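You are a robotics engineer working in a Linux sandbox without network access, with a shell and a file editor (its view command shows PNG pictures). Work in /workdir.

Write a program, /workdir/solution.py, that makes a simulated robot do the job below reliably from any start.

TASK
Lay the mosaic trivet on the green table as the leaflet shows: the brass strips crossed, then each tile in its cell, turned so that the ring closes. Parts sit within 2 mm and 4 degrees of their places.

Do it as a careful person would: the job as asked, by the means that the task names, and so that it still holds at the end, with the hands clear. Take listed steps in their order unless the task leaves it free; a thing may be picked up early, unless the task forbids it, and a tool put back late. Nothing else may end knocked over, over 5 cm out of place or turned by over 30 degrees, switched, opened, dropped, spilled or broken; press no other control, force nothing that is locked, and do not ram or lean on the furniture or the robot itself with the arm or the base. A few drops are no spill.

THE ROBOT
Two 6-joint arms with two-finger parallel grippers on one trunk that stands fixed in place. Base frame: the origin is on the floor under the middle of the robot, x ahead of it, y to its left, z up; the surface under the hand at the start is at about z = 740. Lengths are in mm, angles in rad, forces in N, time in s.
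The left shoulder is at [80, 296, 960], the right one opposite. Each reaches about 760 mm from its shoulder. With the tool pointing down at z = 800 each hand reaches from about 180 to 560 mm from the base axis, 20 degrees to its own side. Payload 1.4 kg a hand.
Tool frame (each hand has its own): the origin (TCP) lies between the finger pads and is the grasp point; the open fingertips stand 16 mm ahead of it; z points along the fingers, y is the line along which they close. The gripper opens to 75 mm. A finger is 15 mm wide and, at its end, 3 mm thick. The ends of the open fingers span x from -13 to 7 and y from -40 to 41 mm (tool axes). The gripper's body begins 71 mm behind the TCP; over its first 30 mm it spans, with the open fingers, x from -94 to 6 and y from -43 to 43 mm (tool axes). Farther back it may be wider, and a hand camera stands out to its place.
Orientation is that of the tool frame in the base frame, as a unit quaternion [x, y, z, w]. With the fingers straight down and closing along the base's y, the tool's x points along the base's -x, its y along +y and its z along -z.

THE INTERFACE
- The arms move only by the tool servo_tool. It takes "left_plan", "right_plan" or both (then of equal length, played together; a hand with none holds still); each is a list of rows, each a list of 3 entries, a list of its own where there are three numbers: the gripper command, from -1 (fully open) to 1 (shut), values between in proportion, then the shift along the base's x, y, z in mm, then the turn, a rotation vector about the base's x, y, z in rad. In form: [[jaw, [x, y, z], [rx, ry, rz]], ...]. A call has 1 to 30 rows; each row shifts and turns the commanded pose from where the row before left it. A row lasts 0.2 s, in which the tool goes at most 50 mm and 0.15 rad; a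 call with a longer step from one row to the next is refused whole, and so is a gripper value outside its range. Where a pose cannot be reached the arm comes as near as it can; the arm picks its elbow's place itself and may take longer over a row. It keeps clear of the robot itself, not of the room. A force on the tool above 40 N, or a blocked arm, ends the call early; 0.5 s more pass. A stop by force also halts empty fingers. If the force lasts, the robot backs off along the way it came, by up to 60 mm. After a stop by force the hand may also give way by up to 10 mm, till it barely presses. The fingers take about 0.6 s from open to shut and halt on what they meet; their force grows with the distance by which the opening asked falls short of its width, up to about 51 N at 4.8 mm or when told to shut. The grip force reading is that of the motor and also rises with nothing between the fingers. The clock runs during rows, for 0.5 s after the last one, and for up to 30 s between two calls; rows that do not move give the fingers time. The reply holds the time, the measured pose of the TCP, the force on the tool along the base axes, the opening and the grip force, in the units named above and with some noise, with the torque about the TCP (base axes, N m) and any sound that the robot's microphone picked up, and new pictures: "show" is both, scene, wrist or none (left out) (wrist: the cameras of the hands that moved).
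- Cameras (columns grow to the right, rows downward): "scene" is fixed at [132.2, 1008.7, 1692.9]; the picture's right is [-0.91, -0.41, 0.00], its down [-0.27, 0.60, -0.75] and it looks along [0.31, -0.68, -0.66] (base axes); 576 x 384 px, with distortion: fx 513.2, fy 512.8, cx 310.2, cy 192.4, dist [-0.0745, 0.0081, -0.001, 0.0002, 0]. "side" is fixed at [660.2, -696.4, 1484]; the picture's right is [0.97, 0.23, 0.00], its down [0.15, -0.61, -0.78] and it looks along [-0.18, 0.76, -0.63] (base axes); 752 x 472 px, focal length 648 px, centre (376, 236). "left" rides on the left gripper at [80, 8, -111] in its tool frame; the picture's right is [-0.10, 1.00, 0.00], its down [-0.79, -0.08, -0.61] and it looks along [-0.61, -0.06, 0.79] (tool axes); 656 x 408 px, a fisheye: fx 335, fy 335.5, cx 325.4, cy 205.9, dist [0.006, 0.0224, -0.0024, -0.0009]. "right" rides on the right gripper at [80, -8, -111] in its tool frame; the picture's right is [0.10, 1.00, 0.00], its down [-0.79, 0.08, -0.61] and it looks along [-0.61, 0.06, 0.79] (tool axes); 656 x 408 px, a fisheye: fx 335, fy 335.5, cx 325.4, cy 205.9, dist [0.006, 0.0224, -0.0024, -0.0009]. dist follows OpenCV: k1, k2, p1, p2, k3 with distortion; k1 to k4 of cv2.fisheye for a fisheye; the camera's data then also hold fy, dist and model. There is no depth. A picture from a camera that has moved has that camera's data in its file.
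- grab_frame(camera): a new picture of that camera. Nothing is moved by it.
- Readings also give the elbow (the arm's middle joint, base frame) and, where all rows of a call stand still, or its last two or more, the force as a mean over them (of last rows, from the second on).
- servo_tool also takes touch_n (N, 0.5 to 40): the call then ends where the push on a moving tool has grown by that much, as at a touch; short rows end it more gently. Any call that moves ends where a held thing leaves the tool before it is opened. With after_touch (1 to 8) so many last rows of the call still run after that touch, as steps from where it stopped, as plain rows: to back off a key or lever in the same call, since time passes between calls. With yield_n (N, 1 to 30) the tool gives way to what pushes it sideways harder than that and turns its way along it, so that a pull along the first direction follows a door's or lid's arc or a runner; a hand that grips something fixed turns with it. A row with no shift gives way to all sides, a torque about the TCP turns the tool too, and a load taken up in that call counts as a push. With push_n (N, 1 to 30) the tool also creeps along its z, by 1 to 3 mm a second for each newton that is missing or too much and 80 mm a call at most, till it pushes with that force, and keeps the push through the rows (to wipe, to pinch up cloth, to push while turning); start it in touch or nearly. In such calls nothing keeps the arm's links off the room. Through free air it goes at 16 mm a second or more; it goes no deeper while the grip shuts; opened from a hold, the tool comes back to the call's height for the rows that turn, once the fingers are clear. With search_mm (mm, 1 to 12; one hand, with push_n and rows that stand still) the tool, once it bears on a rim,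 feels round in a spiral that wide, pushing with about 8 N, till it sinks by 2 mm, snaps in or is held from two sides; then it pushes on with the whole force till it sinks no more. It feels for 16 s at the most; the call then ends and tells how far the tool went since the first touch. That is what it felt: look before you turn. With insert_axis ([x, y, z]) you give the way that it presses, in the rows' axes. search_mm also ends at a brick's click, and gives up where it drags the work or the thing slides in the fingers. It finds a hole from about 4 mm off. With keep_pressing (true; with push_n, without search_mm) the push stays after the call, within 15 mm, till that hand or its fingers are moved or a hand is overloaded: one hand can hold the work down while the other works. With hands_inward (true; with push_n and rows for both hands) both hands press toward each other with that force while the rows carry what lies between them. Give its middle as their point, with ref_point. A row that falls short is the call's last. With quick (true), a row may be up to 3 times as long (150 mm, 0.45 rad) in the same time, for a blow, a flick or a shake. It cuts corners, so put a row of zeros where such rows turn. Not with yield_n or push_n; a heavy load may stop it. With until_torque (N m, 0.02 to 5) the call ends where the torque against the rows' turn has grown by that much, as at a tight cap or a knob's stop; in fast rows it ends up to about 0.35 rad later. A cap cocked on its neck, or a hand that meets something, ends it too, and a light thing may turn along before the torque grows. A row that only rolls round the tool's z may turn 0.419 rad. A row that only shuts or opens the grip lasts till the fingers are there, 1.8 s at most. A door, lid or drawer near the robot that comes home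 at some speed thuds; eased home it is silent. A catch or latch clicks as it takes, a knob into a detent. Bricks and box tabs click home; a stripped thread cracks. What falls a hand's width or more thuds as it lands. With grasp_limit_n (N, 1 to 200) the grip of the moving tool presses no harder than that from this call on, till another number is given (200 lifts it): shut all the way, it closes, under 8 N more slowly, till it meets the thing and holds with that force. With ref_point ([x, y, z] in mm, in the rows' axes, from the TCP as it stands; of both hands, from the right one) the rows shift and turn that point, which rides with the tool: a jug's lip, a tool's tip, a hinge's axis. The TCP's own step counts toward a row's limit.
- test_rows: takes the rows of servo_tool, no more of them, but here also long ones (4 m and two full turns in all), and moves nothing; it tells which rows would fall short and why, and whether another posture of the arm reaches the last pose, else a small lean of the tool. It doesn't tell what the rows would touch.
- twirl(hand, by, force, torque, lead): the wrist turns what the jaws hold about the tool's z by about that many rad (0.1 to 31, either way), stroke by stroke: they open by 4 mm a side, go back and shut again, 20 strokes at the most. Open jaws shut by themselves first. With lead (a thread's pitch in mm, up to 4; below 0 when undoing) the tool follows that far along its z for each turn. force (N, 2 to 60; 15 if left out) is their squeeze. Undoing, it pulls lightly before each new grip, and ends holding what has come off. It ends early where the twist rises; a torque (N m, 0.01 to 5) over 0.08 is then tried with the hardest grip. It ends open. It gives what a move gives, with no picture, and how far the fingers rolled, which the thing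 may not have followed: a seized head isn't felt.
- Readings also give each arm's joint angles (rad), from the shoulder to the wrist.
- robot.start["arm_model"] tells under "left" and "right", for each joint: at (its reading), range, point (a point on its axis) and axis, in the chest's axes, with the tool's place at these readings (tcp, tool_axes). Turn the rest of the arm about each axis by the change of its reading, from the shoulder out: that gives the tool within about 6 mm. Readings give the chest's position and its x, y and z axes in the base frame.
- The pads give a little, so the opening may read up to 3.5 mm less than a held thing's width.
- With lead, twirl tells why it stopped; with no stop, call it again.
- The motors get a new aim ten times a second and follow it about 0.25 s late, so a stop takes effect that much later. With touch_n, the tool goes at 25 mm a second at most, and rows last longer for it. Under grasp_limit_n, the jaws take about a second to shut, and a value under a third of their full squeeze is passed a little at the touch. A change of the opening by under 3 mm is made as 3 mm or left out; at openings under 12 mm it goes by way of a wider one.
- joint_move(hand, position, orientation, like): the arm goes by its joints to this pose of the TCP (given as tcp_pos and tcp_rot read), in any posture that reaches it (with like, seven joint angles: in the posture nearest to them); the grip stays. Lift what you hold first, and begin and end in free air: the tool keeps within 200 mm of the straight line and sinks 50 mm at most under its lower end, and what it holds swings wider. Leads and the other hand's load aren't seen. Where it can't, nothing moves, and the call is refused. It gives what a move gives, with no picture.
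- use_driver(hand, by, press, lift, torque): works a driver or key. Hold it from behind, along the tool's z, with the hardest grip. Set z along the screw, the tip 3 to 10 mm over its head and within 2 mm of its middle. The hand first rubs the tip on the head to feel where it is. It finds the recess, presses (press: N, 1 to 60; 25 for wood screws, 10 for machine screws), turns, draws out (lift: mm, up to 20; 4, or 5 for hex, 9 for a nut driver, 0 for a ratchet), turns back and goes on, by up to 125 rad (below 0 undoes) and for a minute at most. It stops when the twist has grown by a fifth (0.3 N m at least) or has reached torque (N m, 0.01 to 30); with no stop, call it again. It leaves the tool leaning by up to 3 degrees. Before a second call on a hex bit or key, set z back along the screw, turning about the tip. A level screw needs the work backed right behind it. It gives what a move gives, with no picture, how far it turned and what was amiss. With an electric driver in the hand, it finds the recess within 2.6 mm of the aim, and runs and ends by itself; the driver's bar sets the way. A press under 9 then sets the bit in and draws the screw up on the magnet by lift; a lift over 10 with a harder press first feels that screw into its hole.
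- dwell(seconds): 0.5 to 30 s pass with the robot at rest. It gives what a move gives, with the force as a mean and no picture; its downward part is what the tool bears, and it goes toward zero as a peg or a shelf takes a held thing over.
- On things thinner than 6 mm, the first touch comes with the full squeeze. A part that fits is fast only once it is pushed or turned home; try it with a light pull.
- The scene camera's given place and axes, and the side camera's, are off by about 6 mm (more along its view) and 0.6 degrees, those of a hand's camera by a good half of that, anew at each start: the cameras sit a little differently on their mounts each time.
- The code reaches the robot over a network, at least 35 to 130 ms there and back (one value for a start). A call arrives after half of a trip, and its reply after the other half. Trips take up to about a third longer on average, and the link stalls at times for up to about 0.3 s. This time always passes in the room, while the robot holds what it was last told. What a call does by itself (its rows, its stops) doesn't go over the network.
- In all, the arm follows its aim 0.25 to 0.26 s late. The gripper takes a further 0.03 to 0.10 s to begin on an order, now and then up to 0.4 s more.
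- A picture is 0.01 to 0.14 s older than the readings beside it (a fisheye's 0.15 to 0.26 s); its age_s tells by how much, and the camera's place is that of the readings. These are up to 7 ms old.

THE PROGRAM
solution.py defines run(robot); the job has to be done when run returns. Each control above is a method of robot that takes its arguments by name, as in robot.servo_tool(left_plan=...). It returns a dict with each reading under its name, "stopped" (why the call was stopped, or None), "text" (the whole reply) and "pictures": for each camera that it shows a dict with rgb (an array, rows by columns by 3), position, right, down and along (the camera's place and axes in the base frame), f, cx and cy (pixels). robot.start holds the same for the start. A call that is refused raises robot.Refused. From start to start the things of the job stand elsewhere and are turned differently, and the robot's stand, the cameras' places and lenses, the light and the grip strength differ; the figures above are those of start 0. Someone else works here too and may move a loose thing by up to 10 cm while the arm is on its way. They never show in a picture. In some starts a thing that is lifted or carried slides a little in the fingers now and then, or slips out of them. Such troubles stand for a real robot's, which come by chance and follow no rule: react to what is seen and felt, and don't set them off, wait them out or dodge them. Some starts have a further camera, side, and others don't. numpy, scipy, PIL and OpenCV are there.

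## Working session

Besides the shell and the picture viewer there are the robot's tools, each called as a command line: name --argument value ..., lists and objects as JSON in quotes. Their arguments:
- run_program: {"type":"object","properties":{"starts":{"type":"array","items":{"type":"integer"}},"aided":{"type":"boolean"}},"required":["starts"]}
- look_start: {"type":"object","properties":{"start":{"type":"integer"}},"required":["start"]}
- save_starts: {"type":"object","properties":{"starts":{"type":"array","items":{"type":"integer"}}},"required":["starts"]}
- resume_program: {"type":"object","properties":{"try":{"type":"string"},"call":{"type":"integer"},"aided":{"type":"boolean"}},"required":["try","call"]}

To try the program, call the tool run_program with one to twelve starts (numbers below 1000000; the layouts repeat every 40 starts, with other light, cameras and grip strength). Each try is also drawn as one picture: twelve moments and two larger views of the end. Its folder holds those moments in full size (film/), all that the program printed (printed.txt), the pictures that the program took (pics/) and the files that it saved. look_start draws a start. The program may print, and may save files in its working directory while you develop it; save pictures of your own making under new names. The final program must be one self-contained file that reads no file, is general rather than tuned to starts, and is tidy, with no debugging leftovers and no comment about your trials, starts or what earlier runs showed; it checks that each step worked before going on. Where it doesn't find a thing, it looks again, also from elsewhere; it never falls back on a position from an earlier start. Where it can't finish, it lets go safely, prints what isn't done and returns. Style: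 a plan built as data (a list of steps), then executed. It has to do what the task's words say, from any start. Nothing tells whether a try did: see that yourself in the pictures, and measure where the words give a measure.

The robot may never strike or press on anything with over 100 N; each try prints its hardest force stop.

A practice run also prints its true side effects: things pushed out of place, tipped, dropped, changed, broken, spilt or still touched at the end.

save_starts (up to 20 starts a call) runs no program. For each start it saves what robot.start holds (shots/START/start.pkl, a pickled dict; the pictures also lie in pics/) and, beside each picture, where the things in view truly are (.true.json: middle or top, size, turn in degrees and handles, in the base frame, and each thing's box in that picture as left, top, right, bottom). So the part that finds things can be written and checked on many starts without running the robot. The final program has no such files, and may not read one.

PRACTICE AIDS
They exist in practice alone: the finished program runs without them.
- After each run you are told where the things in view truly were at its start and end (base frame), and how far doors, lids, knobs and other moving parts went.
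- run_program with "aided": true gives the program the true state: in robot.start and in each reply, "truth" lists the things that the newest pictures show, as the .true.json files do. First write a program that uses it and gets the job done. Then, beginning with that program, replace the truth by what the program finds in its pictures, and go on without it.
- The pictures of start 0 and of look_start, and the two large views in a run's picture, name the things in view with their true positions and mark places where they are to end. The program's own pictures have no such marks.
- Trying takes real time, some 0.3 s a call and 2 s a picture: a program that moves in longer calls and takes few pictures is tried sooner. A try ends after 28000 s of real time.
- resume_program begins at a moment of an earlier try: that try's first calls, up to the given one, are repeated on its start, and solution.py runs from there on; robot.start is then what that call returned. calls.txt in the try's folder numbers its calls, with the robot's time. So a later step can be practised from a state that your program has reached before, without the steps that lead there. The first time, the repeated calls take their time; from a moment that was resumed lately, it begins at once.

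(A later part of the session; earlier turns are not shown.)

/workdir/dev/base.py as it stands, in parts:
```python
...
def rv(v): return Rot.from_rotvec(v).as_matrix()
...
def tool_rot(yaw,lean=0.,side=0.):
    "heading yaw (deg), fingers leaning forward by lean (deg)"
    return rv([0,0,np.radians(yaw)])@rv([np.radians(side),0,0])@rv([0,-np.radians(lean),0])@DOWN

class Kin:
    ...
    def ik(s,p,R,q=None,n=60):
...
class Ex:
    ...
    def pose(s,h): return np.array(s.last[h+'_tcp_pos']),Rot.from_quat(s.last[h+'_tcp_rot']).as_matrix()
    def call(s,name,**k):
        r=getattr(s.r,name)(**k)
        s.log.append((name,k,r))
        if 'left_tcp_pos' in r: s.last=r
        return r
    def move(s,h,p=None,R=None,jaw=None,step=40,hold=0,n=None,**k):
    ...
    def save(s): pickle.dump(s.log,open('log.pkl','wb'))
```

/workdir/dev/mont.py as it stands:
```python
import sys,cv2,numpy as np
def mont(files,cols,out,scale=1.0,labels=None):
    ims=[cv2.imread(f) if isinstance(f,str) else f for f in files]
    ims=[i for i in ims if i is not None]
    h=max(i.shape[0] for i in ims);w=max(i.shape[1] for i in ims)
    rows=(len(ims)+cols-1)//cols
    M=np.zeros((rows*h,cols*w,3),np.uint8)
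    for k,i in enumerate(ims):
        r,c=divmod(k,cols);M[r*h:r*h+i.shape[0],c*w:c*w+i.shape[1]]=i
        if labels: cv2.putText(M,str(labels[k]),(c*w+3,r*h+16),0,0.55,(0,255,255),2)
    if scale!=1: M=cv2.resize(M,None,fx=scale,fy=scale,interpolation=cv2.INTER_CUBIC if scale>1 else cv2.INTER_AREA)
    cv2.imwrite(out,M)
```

run_program --starts '[0]' --aided true

```text
start 0: the program ran to its end; ended at 84 s after 80 calls; force stops 0; side effects: none; picture: runs/006_start0/film.png
truly, at the start (base frame, mm): brass strip middle [508.0, -23.0, 753.0], turned 1.0 degrees; brass strip middle [509.0, -59.0, 753.0], turned 1.0 degrees; brass strip middle [510.0, -95.0, 753.0], turned 1.0 degrees; brass strip middle [510.0, -131.0, 753.0], turned 1.0 degrees; blue mosaic tile middle [422.0, -195.0, 746.0], turned -80.0 degrees; orange mosaic tile middle [400.0, 41.0, 746.0], turned -178.0 degrees; green mosaic tile middle [649.0, 255.0, 746.0], turned 33.0 degrees; red mosaic tile middle [663.0, -105.0, 746.0], turned -116.0 degrees; black mosaic tile middle [453.0, 336.0, 746.0], turned -44.0 degrees; teal mosaic tile middle [364.0, 220.0, 746.0], turned 168.0 degrees; yellow mosaic tile middle [677.0, -22.0, 746.0], turned 170.0 degrees; purple mosaic tile middle [654.0, 413.0, 746.0], turned 131.0 degrees; brown mosaic tile middle [545.0, 398.0, 746.0], turned 56.0 degrees; amber carafe middle [470.0, -280.0, 774.0], turned -90.0 degrees; walnut ring middle [510.0, -404.0, 745.0], turned -86.0 degrees; trivet frame middle [555.0, 110.0, 751.0], turned -90.0 degrees
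truly, at the end (base frame, mm): brass strip middle [508.0, -23.0, 753.0], turned 1.0 degrees; brass strip middle [509.0, -59.0, 753.0], turned 1.0 degrees; brass strip middle [510.0, -95.0, 753.0], turned 1.0 degrees; brass strip middle [510.0, -131.0, 753.0], turned 1.0 degrees; blue mosaic tile middle [422.0, -195.0, 746.0], turned -80.0 degrees; orange mosaic tile middle [400.0, 41.0, 746.0], turned -178.0 degrees; green mosaic tile middle [649.0, 255.0, 746.0], turned 33.0 degrees; red mosaic tile middle [663.0, -105.0, 746.0], turned -116.0 degrees; black mosaic tile middle [453.0, 336.0, 746.0], turned -44.0 degrees; teal mosaic tile middle [364.0, 220.0, 746.0], turned 168.0 degrees; yellow mosaic tile middle [677.0, -22.0, 746.0], turned 170.0 degrees; purple mosaic tile middle [654.0, 413.0, 746.0], turned 131.0 degrees; brown mosaic tile middle [545.0, 398.0, 746.0], turned 56.0 degrees; trivet frame middle [555.0, 110.0, 751.0], turned -90.0 degrees; strip holder middle [509.0, -77.0, 747.0], turned -89.0 degrees; amber carafe middle [470.0, -280.0, 774.0], turned -90.0 degrees
ne
59 left t 59.7 cmd [507.1 107.2 820.3] err [-2.5  0.4 -6.7] [ 0.41  1.11 -0.19] F [-0.2, 0.1, -0.7] w 75.0 0.0 None
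60 left t 60.7 cmd [505.1 107.7 817.8] err [-0.6 -0.2 -4.7] [ 0.13  0.53 -0.37] F [1.5, -0.9, -1.2] w 75.0 0.0 None
61 left t 61.7 cmd [503.1 108.3 815.3] err [-0.3  0.  -3.2] [ 0.09  0.3  -0.62] F [1.4, 0.4, -0.4] w 75.0 0.1 None
62 left t 62.7 cmd [501.1 108.9 812.8] err [ 0.  -0.3 -1.1] [-0.01  0.17 -0.42] F [-0.3, 0.3, -0.3] w 75.0 0.0 None
63 left t 63.6 cmd [499.  109.4 810.4] err [ 2.  -0.4  1.3] [-0.29 -0.29 -0.71] F [0.6, 0.7, 0.4] w 75.0 0.1 None
64 left t 64.6 cmd [497. 110. 808.] err [ 0.7 -0.3  2.7] [-0.15 -0.06 -0.6 ] F [-1.6, -0.8, 0.3] w 75.0 0.0 None
65 left t 65.6 cmd [495.  110.6 805.6] err [ 2.2 -1.1  4.7] [-0.39 -0.64 -0.3 ] F [-0.6, 0.3, -0.5] w 75.0 0.0 None
66 left t 66.6 cmd [492.9 111.2 803.3] err [ 1.1 -0.5  5.7] [-0.32 -0.4  -0.66] F [0.1, 0.4, 0.0] w 75.0 0.1 None
67 left t 67.6 cmd [490.8 111.8 800.9] err [-0.1  0.   4.9] [-0.2  -0.17 -0.55] F [-0.5, -0.5, 0.3] w 75.0 0.0 None
68 left t 68.6 cmd [488.8 112.4 798.6] err [ 1.8 -1.   6.9] [-0.43 -0.74 -0.37] F [-1.2, 1.3, 1.0] w 75.0 0.0 None
69 left t 69.6 cmd [486.7 113.  796.4] err [ 1.5 -0.2  5.5] [-0.28 -0.5  -0.61] F [-0.3, 0.7, 0.5] w 75.0 0.0 None
70 left t 70.6 cmd [488.8 112.4 798.6] err [ 0.8 -0.1  3.3] [-0.33 -0.27 -0.24] F [-0.2, -0.2, 0.4] w 75.0 0.0 None
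71 left t 71.6 cmd [490.8 111.8 800.9] err [-1.4  0.4  1.2] [-0.16  0.3   0.03] F [-1.2, -0.2, -0.2] w 75.0 0.1 None
72 left t 72.5 cmd [492.9 111.2 803.3] err [-1.2  0.2 -1.2] [-0.08  0.41  0.18] F [-1.3, 0.5, -0.6] w 75.0 0.0 None
73 left t 73.5 cmd [495.  110.6 805.6] err [-2.2  0.3 -3.1] [-0.11  0.75  0.2 ] F [0.4, -0.5, 0.1] w 75.0 0.0 None
74 left t 74.5 cmd [497. 110. 808.] err [-3.9  0.3 -5.2] [0.17 0.99 0.48] F [0.1, 0.0, 0.1] w 75.0 0.0 None
75 left t 76.3 cmd [497. 110. 808.] err [-2.9  0.8 -5.2] [0.23 0.86 0.03] F [0.7, -0.6, 0.1] w 0.0 39.4 None
76 left t 77.9 cmd [497. 110. 808.] err [-2.9  0.6 -5.1] [0.23 0.86 0.03] F [-0.5, 0.1, -1.0] w 15.1 0.1 None
77 left t 79.5 cmd [497. 110. 808.] err [-2.9  0.5 -5. ] [0.23 0.86 0.03] F [0.4, 0.1, -0.8] w 30.0 0.0 None
78 left t 81.0 cmd [497. 110. 808.] err [-2.8  0.4 -4.9] [0.23 0.86 0.03] F [0.3, -0.1, -0.3] w 45.1 0.2 None
79 left t 82.7 cmd [497. 110. 808.] err [-2.7  0.4 -4.8] [0.23 0.86 0.03] F [-0.6, -0.3, -0.8] w 59.9 0.0 None
80 left t 84.2 cmd [497. 110. 808.] err [-2.7  0.3 -4.7] [0.23 0.86 0.03] F [0.5, -0.6, -0.5] w 75.0 0.0 None
```

```bash
python3 -c "import matplotlib; print(matplotlib.__version__)"; pip list 2>/dev/null | head -40; which gcc g++
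```

```text
Traceback (most recent call last):
  File "<string>", line 1, in <module>
    import matplotlib; print(matplotlib.__version__)
    ^^^^^^^^^^^^^^^^^
ModuleNotFoundError: No module named 'matplotlib'
which: no gcc in (/usr/local/sbin:/usr/local/bin:/usr/sbin:/usr/bin:/sbin:/bin)
which: no g++ in (/usr/local/sbin:/usr/local/bin:/usr/sbin:/usr/bin:/sbin:/bin)
```

```bash
cd /workdir; cat >> dev/mont.py <<'E'
def plot(series,title='',size=(420,560),dots=True):
    "series: list of (x,y)"
    H,W=size;im=np.full((H,W,3),255,np.uint8)
    X=np.concatenate([s[0] for s in series]);Y=np.concatenate([s[1] for s in series])
    x0,x1,y0,y1=X.min(),X.max()+1e-9,Y.min(),Y.max()+1e-9
    f=lambda x,y:(int(40+(x-x0)/(x1-x0)*(W-50)),int(H-25-(y-y0)/(y1-y0)*(H-50)))
    def ticks(a,b):
        st=10**np.floor(np.log10((b-a)/3));st*=5 if (b-a)/st>20 else 2 if (b-a)/st>9 else 1
        return np.arange(np.ceil(a/st)*st,b,st)
    for t in ticks(x0,x1): cv2.line(im,f(t,y0),f(t,y1),(225,)*3);cv2.putText(im,'%g'%round(t,4),(f(t,y0)[0]-8,H-8),0,.4,(0,0,0))
    for t in ticks(y0,y1): cv2.line(im,f(x0,t),f(x1,t),(225,)*3);cv2.putText(im,'%g'%round(t,4),(2,f(x0,t)[1]+4),0,.4,(0,0,0))
    for (x,y),c in zip(series,[(0,0,0),(255,0,0),(0,0,255),(0,160,0),(200,0,200),(0,160,200)]*5):
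        P=[f(a,b) for a,b in zip(x,y)];cv2.polylines(im,[np.array(P)],False,c,1,cv2.LINE_AA)
        if dots:
            for p in P: cv2.circle(im,p,2,c,-1)
    cv2.putText(im,title,(45,16),0,.55,(0,0,0),1);return im
E
cat >> dev/fit1.py <<'E'
pickle.dump((g,d,[(o['i'],o['q']) for o in obs]),open('dev/fit1.pkl','wb'))
E
python3 dev/fit1.py 006_start0 left 530 110 76 | head -3
cat > dev/t.py <<'E'
import sys;sys.path.insert(0,'/workdir/dev')
from fit0 import *
log=pickle.load(open('runs/006_start0/log.pkl','rb'));g,d,O=pickle.load(open('dev/fit1.pkl','rb'))
K=Kin(log[0][2],'left');h='left'
cmd=np.array(log[0][2][h+'_tcp_pos']);Rc=Rot.from_quat(log[0][2][h+'_tcp_rot']).as_matrix()
QC=[];QM=[]
for i,(nm,k,r) in enumerate(log[:76]):
    q=np.array(r[h+'_joint angles'])[Kin.IDX]
    for row in k.get(h+'_plan',[]): cmd=cmd+row[1];Rc=rv(row[2])@Rc
    if i: QC.append(K.ik(cmd,Rc,q)[0]);QM.append(q)
QC=np.array(QC)[1:]*1000;QM=np.array(QM)[1:]*1000;QT=QM+d[1:]
n=np.arange(len(QC))
mont([plot([(n,QC[:,j]-QC[0,j]),(n,QM[:,j]-QC[0,j]),(n,QT[:,j]-QC[0,j])],f'J{j+1} cmd(black) motor(blue) true(red)',(400,800)) for j in range(6)],2,'view/a.png')
E
python3 dev/t.py
```

```text
[ -4.29  15.55 -28.48  26.84  -9.28  -1.43  -0.97  -0.61   1.09   1.26  -0.09   0.29  -0.05   0.02   0.01  -0.09]
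[ 5.21  9.5  15.75 10.87  5.31  7.01  2.01  2.28  2.29  4.87  4.97  4.93  0.5   0.5   0.3   2.96]
1 175 0.1 d [ -5. -11.  11.   6.   1.   1.] sgn [ 1  1 -1 -1  1  1] q [0.4  0.8  1.16 0.94 1.67 0.39] dc [-1.9  2.6  2.5]Exception ignored on flushing sys.stdout:
BrokenPipeError: [Errno 32] Broken pipe
```

View /workdir/view/a.png

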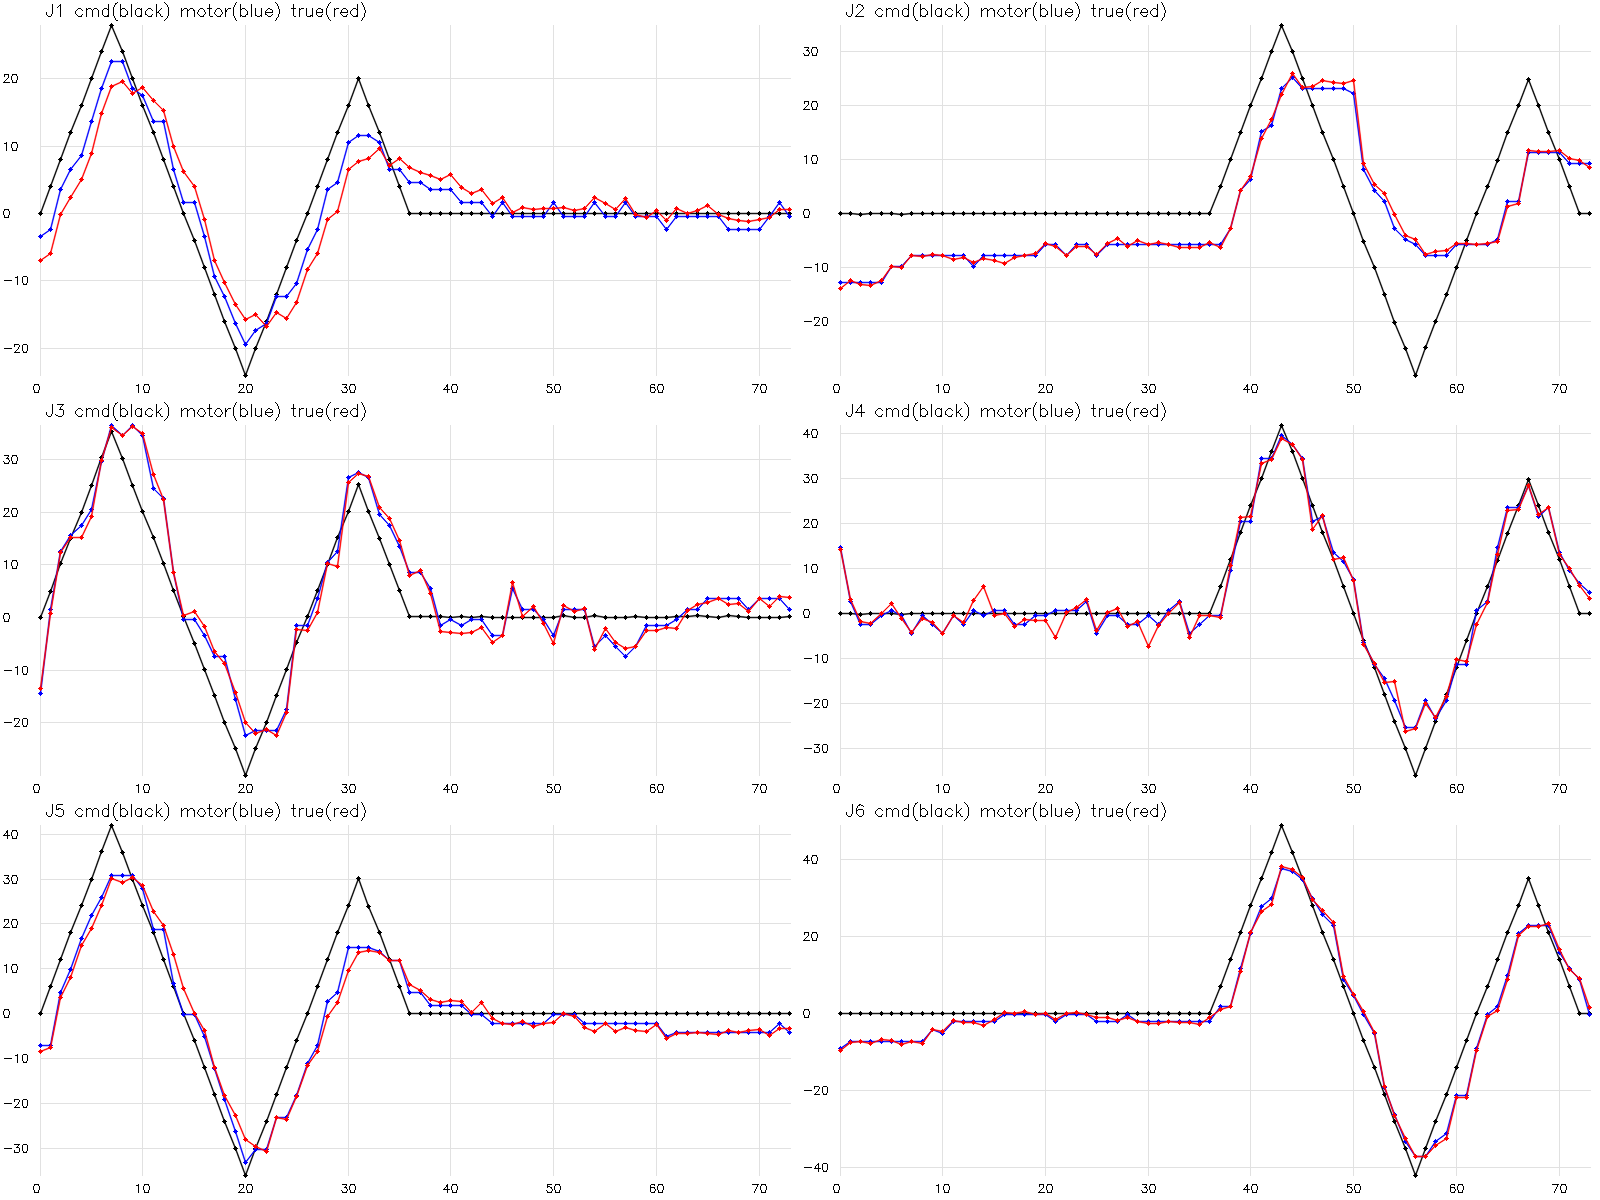

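```bash
cd /workdir; cat > dev/ex4.py <<'E'
def run(robot):
    e=Ex(robot)
    try:
        h='left';K=Kin(robot.start,h)
        e.move(h,[500,110,860],tool_rot(0,15))
        e.move(h,[497,110,828],tool_rot(0,15),hold=2)
        def d(v,**k): e.move(h,e.cmd[h][0]+v,**k)
        print('still');[d([0,0,0]) for _ in range(5)]
        print('tiny');[d([0,0,0.01*(-1)**i]) for i in range(10)]
        print('tiny10');[d([0,0,0.02*(-1)**i],n=10) for i in range(6)]
        print('x .5');[d([.5,0,0]) for i in range(12)]
        print('y .5');[d([0,.5,0]) for i in range(12)]
        print('z 1');[d([0,0,-1]) for i in range(25)]
        for n in(2,8,25):
            print('descend',n)
            for i in range(5):
                d([0,0,25],n=2);d([0,0,-25],n=n)
        print('dwell')
        for i in range(3): r=e.call('dwell',seconds=5);print(r['text'][:200])
    finally: e.save()
E
cat dev/base.py dev/ex4.py > solution.py
```

```text
(no output)
```

run_program --starts '[0]' --aided true

```text
start 0: the program ran to its end; ended at 143 s after 105 calls; force stops 0; side effects: none; picture: runs/007_start0/film.png
truly, at the start (base frame, mm): brass strip middle [508.0, -23.0, 753.0], turned 1.0 degrees; brass strip middle [509.0, -59.0, 753.0], turned 1.0 degrees; brass strip middle [510.0, -95.0, 753.0], turned 1.0 degrees; brass strip middle [510.0, -131.0, 753.0], turned 1.0 degrees; blue mosaic tile middle [422.0, -195.0, 746.0], turned -80.0 degrees; orange mosaic tile middle [400.0, 41.0, 746.0], turned -178.0 degrees; green mosaic tile middle [649.0, 255.0, 746.0], turned 33.0 degrees; red mosaic tile middle [663.0, -105.0, 746.0], turned -116.0 degrees; black mosaic tile middle [453.0, 336.0, 746.0], turned -44.0 degrees; teal mosaic tile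 middle [364.0, 220.0, 746.0], turned 168.0 degrees; yellow mosaic tile middle [677.0, -22.0, 746.0], turned 170.0 degrees; purple mosaic tile middle [654.0, 413.0, 746.0], turned 131.0 degrees; brown mosaic tile middle [545.0, 398.0, 746.0], turned 56.0 degrees; amber carafe middle [470.0, -280.0, 774.0], turned -90.0 degrees; walnut ring middle [510.0, -404.0, 745.0], turned -86.0 degrees; trivet frame middle [555.0, 110.0, 751.0], turned -90.0 degrees
truly, at the end (base frame, mm): brass strip middle [508.0, -23.0, 753.0], turned 1.0 degrees; brass strip middle [509.0, -59.0, 753.0], turned 1.0 degrees; brass strip middle [510.0, -95.0, 753.0], turned 1.0 degrees; brass strip middle [510.0, -131.0, 753.0], turned 1.0 degrees; blue mosaic tile middle [422.0, -195.0, 746.0], turned -80.0 degrees; orange mosaic tile middle [400.0, 41.0, 746.0], turned -178.0 degrees; green mosaic tile middle [649.0, 255.0, 746.0], turned 33.0 degrees; red mosaic tile middle [663.0, -105.0, 746.0], turned -116.0 degrees; black mosaic tile middle [453.0, 336.0, 746.0], turned -44.0 degrees; teal mosaic tile middle [364.0, 220.0, 746.0], turned 168.0 degrees; yellow mosaic tile middle [677.0, -22.0, 746.0], turned 170.0 degrees; purple mosaic tile middle [654.0, 413.0, 746.0], turned 131.0 degrees; brown mosaic tile middle [545.0, 398.0, 746.0], turned 56.0 degrees; trivet frame middle [555.0, 110.0, 751.0], turned -90.0 degrees; strip holder middle [509.0, -77.0, 747.0], turned -89.0 degrees; amber carafe middle [470.0, -280.0, 774.0], turned -90.0 degrees
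r [ 2.5 -2.2  8.5] [-0.47 -0.76  0.05] F [-0.5, -0.1, -0.5] w 75.0 0.1 None
87 left t 85.2 cmd [503. 116. 828.] err [-3.6  0.  -8.8] [ 0.36  1.11 -0.07] F [0.8, -1.0, -1.1] w 75.0 0.0 None
88 left t 87.4 cmd [503. 116. 803.] err [ 2.5 -2.3  8.3] [-0.47 -0.76  0.05] F [-0.2, -0.7, -0.2] w 75.0 0.1 None
89 left t 88.3 cmd [503. 116. 828.] err [ -5.1   1.1 -10.6] [0.34 1.45 0.04] F [-0.9, -0.3, -0.3] w 75.0 0.1 None
90 left t 90.6 cmd [503. 116. 803.] err [ 3.2 -2.9  9.5] [-0.57 -0.87 -0.07] F [0.7, 0.0, 0.3] w 75.0 0.0 None
91 left t 91.6 cmd [503. 116. 828.] err [ -6.6   1.8 -10.2] [0.34 1.33 0.04] F [0.2, 0.6, -0.3] w 75.0 0.0 None
92 left t 93.8 cmd [503. 116. 803.] err [ 2.1 -1.9  9.4] [-0.47 -0.76  0.05] F [0.2, -0.4, 0.7] w 75.0 0.1 None
descend 25
93 left t 94.7 cmd [503. 116. 828.] err [-4.1 -0.1 -7.7] [ 0.24  1.11 -0.08] F [0.5, 0.3, -0.4] w 75.0 0.0 None
94 left t 100.3 cmd [503. 116. 803.] err [ 2.4 -1.7  9.9] [-0.47 -0.87  0.05] F [-0.2, 0.7, 0.5] w 75.0 0.1 None
95 left t 101.3 cmd [503. 116. 828.] err [-4.3  1.3 -9. ] [0.34 1.22 0.04] F [0.7, -0.4, -1.6] w 75.0 0.0 None
96 left t 106.8 cmd [503. 116. 803.] err [ 1.9 -1.7  8.9] [-0.47 -0.74  0.05] F [0.1, 0.2, -0.2] w 75.0 0.2 None
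97 left t 107.8 cmd [503. 116. 828.] err [-4.   0.6 -8.6] [ 0.24  1.22 -0.08] F [-0.3, 0.7, -0.6] w 75.0 0.1 None
98 left t 113.4 cmd [503. 116. 803.] err [ 1.8 -2.8  8.2] [-0.44 -0.74 -0.17] F [-0.4, 0.5, 0.2] w 75.0 0.1 None
99 left t 114.3 cmd [503. 116. 828.] err [-3.   0.1 -7.7] [ 0.24  0.99 -0.08] F [-0.2, -0.6, 0.1] w 75.0 0.0 None
100 left t 120.0 cmd [503. 116. 803.] err [ 1.4 -2.5  7.4] [-0.45 -0.63 -0.06] F [-1.6, 0.5, 0.6] w 75.0 0.0 None
101 left t 121.0 cmd [503. 116. 828.] err [-6.1  1.6 -9.9] [0.34 1.33 0.04] F [0.3, 0.0, -0.6] w 75.0 0.1 None
102 left t 126.5 cmd [503. 116. 803.] err [ 1.7 -2.2  9.3] [-0.45 -0.74 -0.06] F [0.3, 0.4, 0.1] w 75.0 0.0 None
dwell
time: 132.1
left_tcp_pos: [504.5, 114.0, 811.8]
left_tcp_rot: [0.0, 0.991, -0.004, 0.137]
left_wrist_force: [-0.6, -0.1, 0.1]
left_mean force: [0.05, -0.09, 0.27]
left_torque: [-0.02, -0.03, 0.0]
left
time: 137.7
left_tcp_pos: [504.6, 114.4, 811.3]
left_tcp_rot: [0.0, 0.991, -0.003, 0.136]
left_wrist_force: [-0.1, 0.1, 0.7]
left_mean force: [0.03, -0.06, 0.23]
left_torque: [-0.01, 0.02, 0.03]
left_
time: 143.2
left_tcp_pos: [504.4, 114.5, 811.0]
left_tcp_rot: [0.0, 0.991, -0.003, 0.136]
left_wrist_force: [0.6, -0.5, 0.6]
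left_mean force: [-0.09, 0.01, 0.31]
left_torque: [0.05, 0.03, -0.01]
left_
```

```bash
cd /workdir; cat > dev/t.py <<'E'
import sys;sys.path.insert(0,'/workdir/dev')
from fit0 import *
import glob
np.set_printoptions(suppress=True,linewidth=200,precision=1)
log=pickle.load(open(sorted(glob.glob('runs/*/log.pkl'))[-1],'rb'))
K=Kin(log[0][2],'left');h='left'
cmd=np.array(log[0][2][h+'_tcp_pos']);Rc=Rot.from_quat(log[0][2][h+'_tcp_rot']).as_matrix()
for i,(nm,k,r) in enumerate(log):
    q=np.array(r[h+'_joint angles'])[Kin.IDX]
    for row in k.get(h+'_plan',[]): cmd=cmd+row[1];Rc=rv(row[2])@Rc
    print(i,len(k.get(h+'_plan',[])),*r[h+'_tcp_pos'],'|',*(np.array(r[h+'_tcp_pos'])-cmd).round(1),'|',*((q-K.ik(cmd,Rc,q)[0])*1000).round().astype(int))
E
python3 dev/t.py
```

```text
0 0 306.4 246.1 961.8 | 0.0 0.0 0.0 | 0 -2 1 0 -2 -1
1 7 499.6 112.4 864.0 | -0.4 2.4 4.0 | -7 -13 5 6 -5 -5
2 3 499.8 110.7 833.2 | 2.8 0.7 5.2 | -5 -8 -8 6 -7 -5
3 1 499.7 110.7 833.2 | 2.7 0.7 5.2 | -5 -8 -8 6 -7 -5
4 1 499.7 110.7 833.1 | 2.7 0.7 5.1 | -5 -8 -8 6 -7 -5
5 1 499.7 110.7 833.1 | 2.7 0.7 5.1 | -5 -8 -8 6 -7 -5
6 1 499.6 110.6 833.0 | 2.6 0.6 5.0 | -5 -8 -8 6 -7 -5
7 1 499.6 110.6 833.0 | 2.6 0.6 5.0 | -5 -8 -8 6 -7 -5
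8 1 499.5 110.6 833.0 | 2.5 0.6 5.0 | -5 -8 -8 6 -7 -5
9 1 499.5 110.6 832.9 | 2.5 0.6 4.9 | -5 -6 -7 6 -7 -5
10 1 499.5 110.6 832.9 | 2.5 0.6 4.9 | -5 -6 -7 6 -7 -5
11 1 499.4 110.6 832.8 | 2.4 0.6 4.8 | -5 -6 -7 6 -7 -5
12 1 499.4 110.6 832.8 | 2.4 0.6 4.8 | -5 -6 -7 6 -7 -5
13 1 499.3 110.6 832.7 | 2.3 0.6 4.7 | -5 -6 -7 6 -7 -5
14 1 499.3 110.5 832.7 | 2.3 0.5 4.7 | -5 -6 -7 6 -7 -5
15 1 499.3 110.5 832.7 | 2.3 0.5 4.7 | -5 -6 -7 6 -7 -5
16 1 499.4 110.7 832.8 | 2.4 0.7 4.8 | -5 -6 -7 6 -7 -5
17 1 499.4 110.7 832.8 | 2.4 0.7 4.8 | -5 -6 -7 6 -7 -5
18 10 499.3 110.7 832.7 | 2.3 0.7 4.7 | -3 -6 -7 6 -7 -5
19 10 499.2 110.7 832.5 | 2.2 0.7 4.5 | -3 -6 -7 6 -7 -5
20 10 499.1 110.6 832.4 | 2.1 0.6 4.4 | -3 -6 -7 4 -7 -5
21 10 499.0 110.6 832.3 | 2.0 0.6 4.3 | -3 -6 -5 4 -7 -5
22 10 498.7 110.2 832.1 | 1.7 0.2 4.1 | -3 -6 -5 4 -5 -5
23 10 498.6 110.0 832.0 | 1.6 0.0 4.0 | -3 -6 -5 4 -5 -5
24 1 498.6 110.2 831.9 | 1.1 0.2 3.9 | -3 -8 -1 2 -5 -5
25 1 498.7 110.1 832.0 | 0.7 0.1 4.0 | -3 -10 2 1 -5 -4
26 1 498.7 110.1 831.9 | 0.2 0.1 3.9 | -2 -12 6 -1 -5 -4
27 1 498.8 110.2 831.9 | -0.2 0.2 3.9 | -2 -14 7 -2 -5 -4
28 1 498.8 110.1 831.9 | -0.7 0.1 3.9 | -1 -16 11 -4 -5 -3
29 1 498.9 110.4 831.8 | -1.1 0.4 3.8 | -1 -17 15 -5 -5 -3
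30 1 499.5 110.2 831.4 | -1.0 0.2 3.4 | -1 -17 15 -7 -5 -2
31 1 499.5 110.2 831.4 | -1.5 0.2 3.4 | 0 -19 19 -8 -4 -2
32 1 501.5 109.2 830.5 | 0.0 -0.8 2.5 | -2 -12 12 -8 -4 -2
33 1 501.7 109.7 830.6 | -0.3 -0.3 2.6 | -1 -14 15 -10 -4 -1
34 1 502.5 109.5 831.1 | 0.0 -0.5 3.1 | -1 -14 12 -8 -4 -1
35 1 502.5 109.5 831.1 | -0.5 -0.5 3.1 | 0 -16 16 -10 -4 0
36 1 502.6 109.5 831.1 | -0.4 -1.0 3.1 | 1 -15 14 -9 -4 1
37 1 503.0 110.2 831.4 | 0.0 -0.8 3.4 | -1 -14 11 -6 -4 2
38 1 503.0 110.2 831.4 | 0.0 -1.3 3.4 | 0 -13 10 -5 -3 2
39 1 503.1 110.2 831.4 | 0.1 -1.8 3.4 | 1 -12 8 -5 -3 3
40 1 503.1 110.2 831.4 | 0.1 -2.3 3.4 | 2 -11 7 -4 -3 4
41 1 503.4 110.9 831.7 | 0.4 -2.1 3.7 | 1 -11 5 -3 -5 5
42 1 503.4 110.9 831.7 | 0.4 -2.6 3.7 | 2 -10 3 -2 -2 6
43 1 503.4 111.0 831.7 | 0.4 -3.0 3.7 | 3 -9 2 -1 -2 5
44 1 503.9 112.3 831.6 | 0.9 -2.2 3.6 | 3 -8 0 -1 -4 4
45 1 503.9 112.4 831.6 | 0.9 -2.6 3.6 | 4 -7 -1 0 -4 5
46 1 503.9 112.4 831.6 | 0.9 -3.1 3.6 | 3 -6 -3 1 -3 6
47 1 504.1 113.0 831.7 | 1.1 -3.0 3.7 | 4 -5 -4 0 -3 5
48 1 504.1 112.9 831.1 | 1.1 -3.1 4.1 | 4 -5 -6 2 -3 5
49 1 504.1 112.9 831.1 | 1.1 -3.1 5.1 | 4 -7 -8 5 -3 5
50 1 504.1 113.0 831.1 | 1.1 -3.0 6.1 | 4 -8 -10 8 -3 5
51 1 504.4 113.2 829.9 | 1.4 -2.8 5.9 | 4 -9 -6 5 -3 5
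52 1 504.7 112.9 829.3 | 1.7 -3.1 6.3 | 4 -10 -6 4 -1 5
53 1 503.7 113.2 828.0 | 0.7 -2.8 6.0 | 2 -11 -3 4 -3 5
54 1 504.0 113.2 827.2 | 1.0 -2.8 6.2 | 4 -13 -2 3 -1 5
55 1 504.1 113.7 826.5 | 1.1 -2.3 6.5 | 2 -12 -3 6 -3 4
56 1 504.6 113.6 826.5 | 1.6 -2.4 7.5 | 2 -13 -5 7 -3 4
57 1 504.6 113.1 826.1 | 1.6 -2.9 8.1 | 2 -14 -5 5 -1 4
58 1 504.9 113.1 824.4 | 1.9 -2.9 7.4 | 2 -13 -7 6 -1 4
59 1 505.1 113.3 823.6 | 2.1 -2.7 7.6 | 2 -12 -8 8 -1 4
60 1 505.0 113.5 822.5 | 2.0 -2.5 7.5 | 2 -13 -7 5 -3 4
61 1 505.0 113.6 821.1 | 2.0 -2.4 7.1 | 2 -13 -5 3 -1 4
62 1 505.1 113.3 819.9 | 2.1 -2.7 6.9 | 2 -12 -7 4 -1 4
63 1 505.1 113.4 819.9 | 2.1 -2.6 7.9 | 2 -13 -8 7 -1 4
64 1 505.0 113.7 818.9 | 2.0 -2.3 7.9 | 2 -15 -5 5 -1 4
65 1 504.7 113.8 817.3 | 1.7 -2.2 7.3 | 2 -15 -3 3 -1 4
66 1 504.6 113.8 817.2 | 1.6 -2.2 8.2 | 2 -16 -4 8 -1 4
67 1 504.9 113.8 815.7 | 1.9 -2.2 7.7 | 2 -16 -5 5 -3 4
68 1 504.9 114.1 814.5 | 1.9 -1.9 7.5 | 2 -15 -3 4 -3 4
69 1 504.7 114.1 814.1 | 1.7 -1.9 8.1 | 2 -17 -4 6 -1 4
70 1 504.7 114.1 813.4 | 1.7 -1.9 8.4 | 2 -18 -3 4 -1 4
71 1 505.1 113.6 812.4 | 2.1 -2.4 8.4 | 2 -17 -2 2 -1 4
72 1 504.7 113.6 810.6 | 1.7 -2.4 7.6 | 2 -16 -2 1 -1 4
73 2 497.7 116.8 817.0 | -5.3 0.8 -11.0 | 2 14 19 -8 -1 4
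74 2 505.8 112.3 811.9 | 2.8 -3.7 8.9 | 4 -18 -4 -1 -1 4
75 2 499.0 116.4 818.8 | -4.0 0.4 -9.2 | 2 12 14 -8 -1 2
76 2 505.9 113.7 811.1 | 2.9 -2.3 8.1 | 2 -18 0 -2 -1 4
77 2 496.9 117.6 816.6 | -6.1 1.6 -11.4 | 0 12 23 -8 -1 2
78 2 505.2 113.7 810.6 | 2.2 -2.3 7.6 | 2 -18 3 -2 -1 4
79 2 499.1 116.6 818.9 | -3.9 0.6 -9.1 | 0 12 12 -7 -1 2
80 2 504.8 113.9 810.6 | 1.8 -2.1 7.6 | 2 -19 3 -4 -1 2
81 2 497.1 116.8 817.0 | -5.9 0.8 -11.0 | 2 12 21 -10 -1 2
82 2 506.4 112.7 813.3 | 3.4 -3.3 10.3 | 2 -19 -7 5 -1 4
83 2 497.6 116.8 818.0 | -5.4 0.8 -10.0 | 2 12 17 -7 -1 2
84 8 505.2 113.4 811.7 | 2.2 -2.6 8.7 | 2 -18 -4 5 -1 2
85 2 498.2 117.0 818.2 | -4.8 1.0 -9.8 | 0 14 14 -5 -1 2
86 8 505.5 113.8 811.5 | 2.5 -2.2 8.5 | 2 -16 -4 3 -1 2
87 2 499.4 116.0 819.2 | -3.6 0.0 -8.8 | 2 14 9 -5 -1 2
88 8 505.5 113.7 811.3 | 2.5 -2.3 8.3 | 0 -14 -7 6 -1 2
89 2 497.9 117.1 817.4 | -5.1 1.1 -10.6 | 0 15 14 -3 -1 2
90 8 506.2 113.1 812.5 | 3.2 -2.9 9.5 | 2 -16 -9 6 -1 2
91 2 496.4 117.8 817.8 | -6.6 1.8 -10.2 | 0 10 23 -7 -1 2
92 8 505.1 114.1 812.4 | 2.1 -1.9 9.4 | 0 -19 -4 6 -1 2
93 2 498.9 115.9 820.3 | -4.1 -0.1 -7.7 | 2 12 9 -1 -1 2
94 25 505.4 114.3 812.9 | 2.4 -1.7 9.9 | 0 -18 -7 8 -1 2
95 2 498.7 117.3 819.0 | -4.3 1.3 -9.0 | 0 12 12 -3 -1 2
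96 25 504.9 114.3 811.9 | 1.9 -1.7 8.9 | 0 -18 -6 8 -1 2
97 2 499.0 116.6 819.4 | -4.0 0.6 -8.6 | 0 14 9 -1 -1 2
98 25 504.8 113.2 811.2 | 1.8 -2.8 8.2 | 4 -16 -4 3 -1 2
99 2 500.0 116.1 820.3 | -3.0 0.1 -7.7 | 2 14 3 -1 -1 2
100 25 504.4 113.5 810.4 | 1.4 -2.5 7.4 | 2 -16 -2 3 -1 2
101 2 496.9 117.6 818.1 | -6.1 1.6 -9.9 | 0 8 21 -7 -1 2
102 25 504.7 113.8 812.3 | 1.7 -2.2 9.3 | 2 -19 -4 6 -1 2
103 0 504.5 114.0 811.8 | 1.5 -2.0 8.8 | 0 -18 -2 6 -1 2
104 0 504.6 114.4 811.3 | 1.6 -1.6 8.3 | 0 -18 -2 5 -1 2
105 0 504.4 114.5 811.0 | 1.4 -1.5 8.0 | 0 -18 0 5 -1 2
```

```bash
cd /workdir; python3 -c "
import sys;sys.path.insert(0,'dev')
from mont import *
import pickle
g=lambda a:(255*np.clip(a/200.,0,1)**0.55).astype(np.uint8)
log=pickle.load(open('runs/006_start0/log.pkl','rb'))
ims=[g(log[i][2]['pictures']['left']['rgb'][140:330,200:470,::-1]) for i in(75,76,78,80)]
log=pickle.load(open('runs/005_start18/log.pkl','rb'))
ims+=[g(log[i][2]['pictures']['right']['rgb'][140:330,200:470,::-1]) for i in(17,13)]
mont(ims,2,'view/a.png',scale=3)
"
```

```text
(no output)
```

View /workdir/view/a.png

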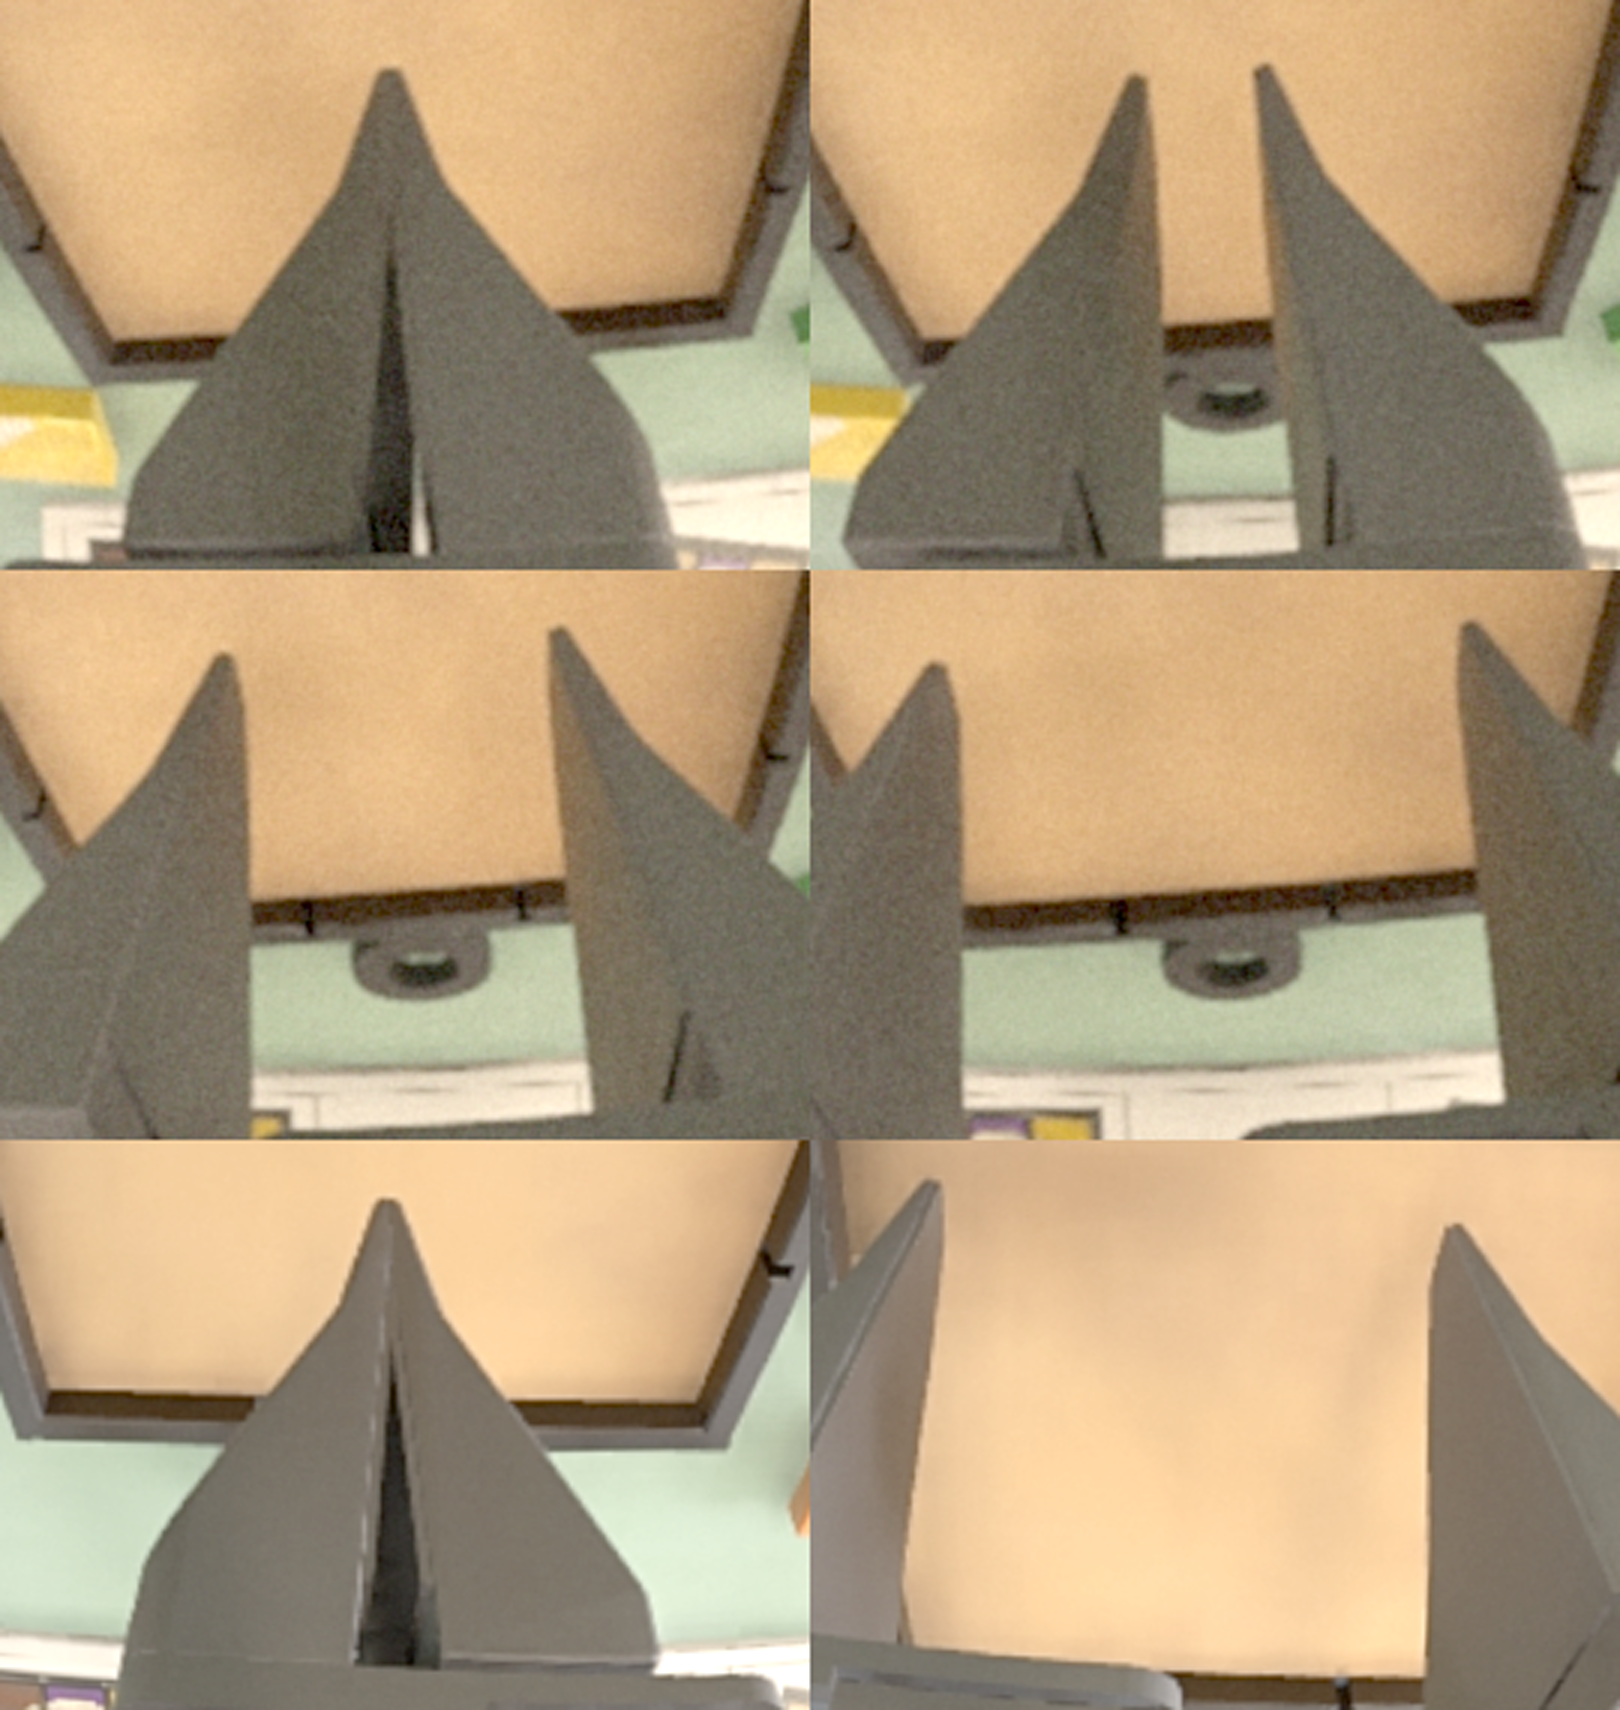

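```bash
cd /workdir; cat > dev/ex5.py <<'E'
def run(robot):
    e=Ex(robot)
    try:
        e.move('left',[300,400,960],tool_rot(0,0))
        h='right'
        def rel(v,**k): return e.move(h,e.cmd[h][0]+v,**k)
        def touch():
            rel([0,0,-60],n=20,touch_n=3);e.cmd[h]=e.pose(h);return rel([0,0,0],show='wrist')
        # side views of the strip on the table
        e.move(h,[400,-60,860],tool_rot(0,20))
        e.move(h,[380,-50,810],tool_rot(-8,50))
        e.move(h,[365,-38,785],tool_rot(-8,50),show='wrist')
        e.move(h,[355,-90,780],tool_rot(-8,50),show='wrist')
        e.move(h,[350,0,780],tool_rot(-8,50),show='wrist')
        # fingertips on the cork at several leans
        for lean in(35,20,0):
            e.move(h,[450,-40,800],tool_rot(0,lean),jaw=0.2 if lean else -0.4,hold=2,show='wrist');touch();rel([0,0,40])
        for j in(1,0.6,0.2,-0.2,-0.6,-1):
            e.move(h,[470,-40,800],tool_rot(0,10),jaw=j,hold=3,show='wrist')
        # tile
        e.move(h,[440,100,820],tool_rot(29,35))
        e.move(h,[454,101,790],tool_rot(29,35),show='wrist');touch()
        rel([0,0,12],hold=1,show='wrist')
        rel([0,0,0],jaw=1,hold=3,show='wrist')
        rel([0,0,40],show='wrist')
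        e.move(h,[480,-40,800],tool_rot(0,35),show='wrist')
        e.move(h,[480,-40,850],tool_rot(0,5),show='both')
        e.move(h,[454,101,790],tool_rot(29,35));touch()
        rel([0,0,0],jaw=-1,hold=3,show='wrist');rel([0,0,60])
        # strip
        e.move(h,[475,-160,810],tool_rot(-8,20),jaw=0.2)
        e.move(h,[475,-157,785],tool_rot(-8,20),show='wrist');touch()
        rel([0,0,9],hold=1,show='wrist')
        rel([0,0,0],jaw=1,hold=3,show='wrist')
        rel([0,0,50],show='wrist')
        e.move(h,[465,-67,800],tool_rot(0,20),show='wrist')
        e.move(h,[507,-55,800],tool_rot(90,20),show='both')
    finally: e.save()
E
cat dev/base.py dev/ex5.py > solution.py
```

```text
(no output)
```

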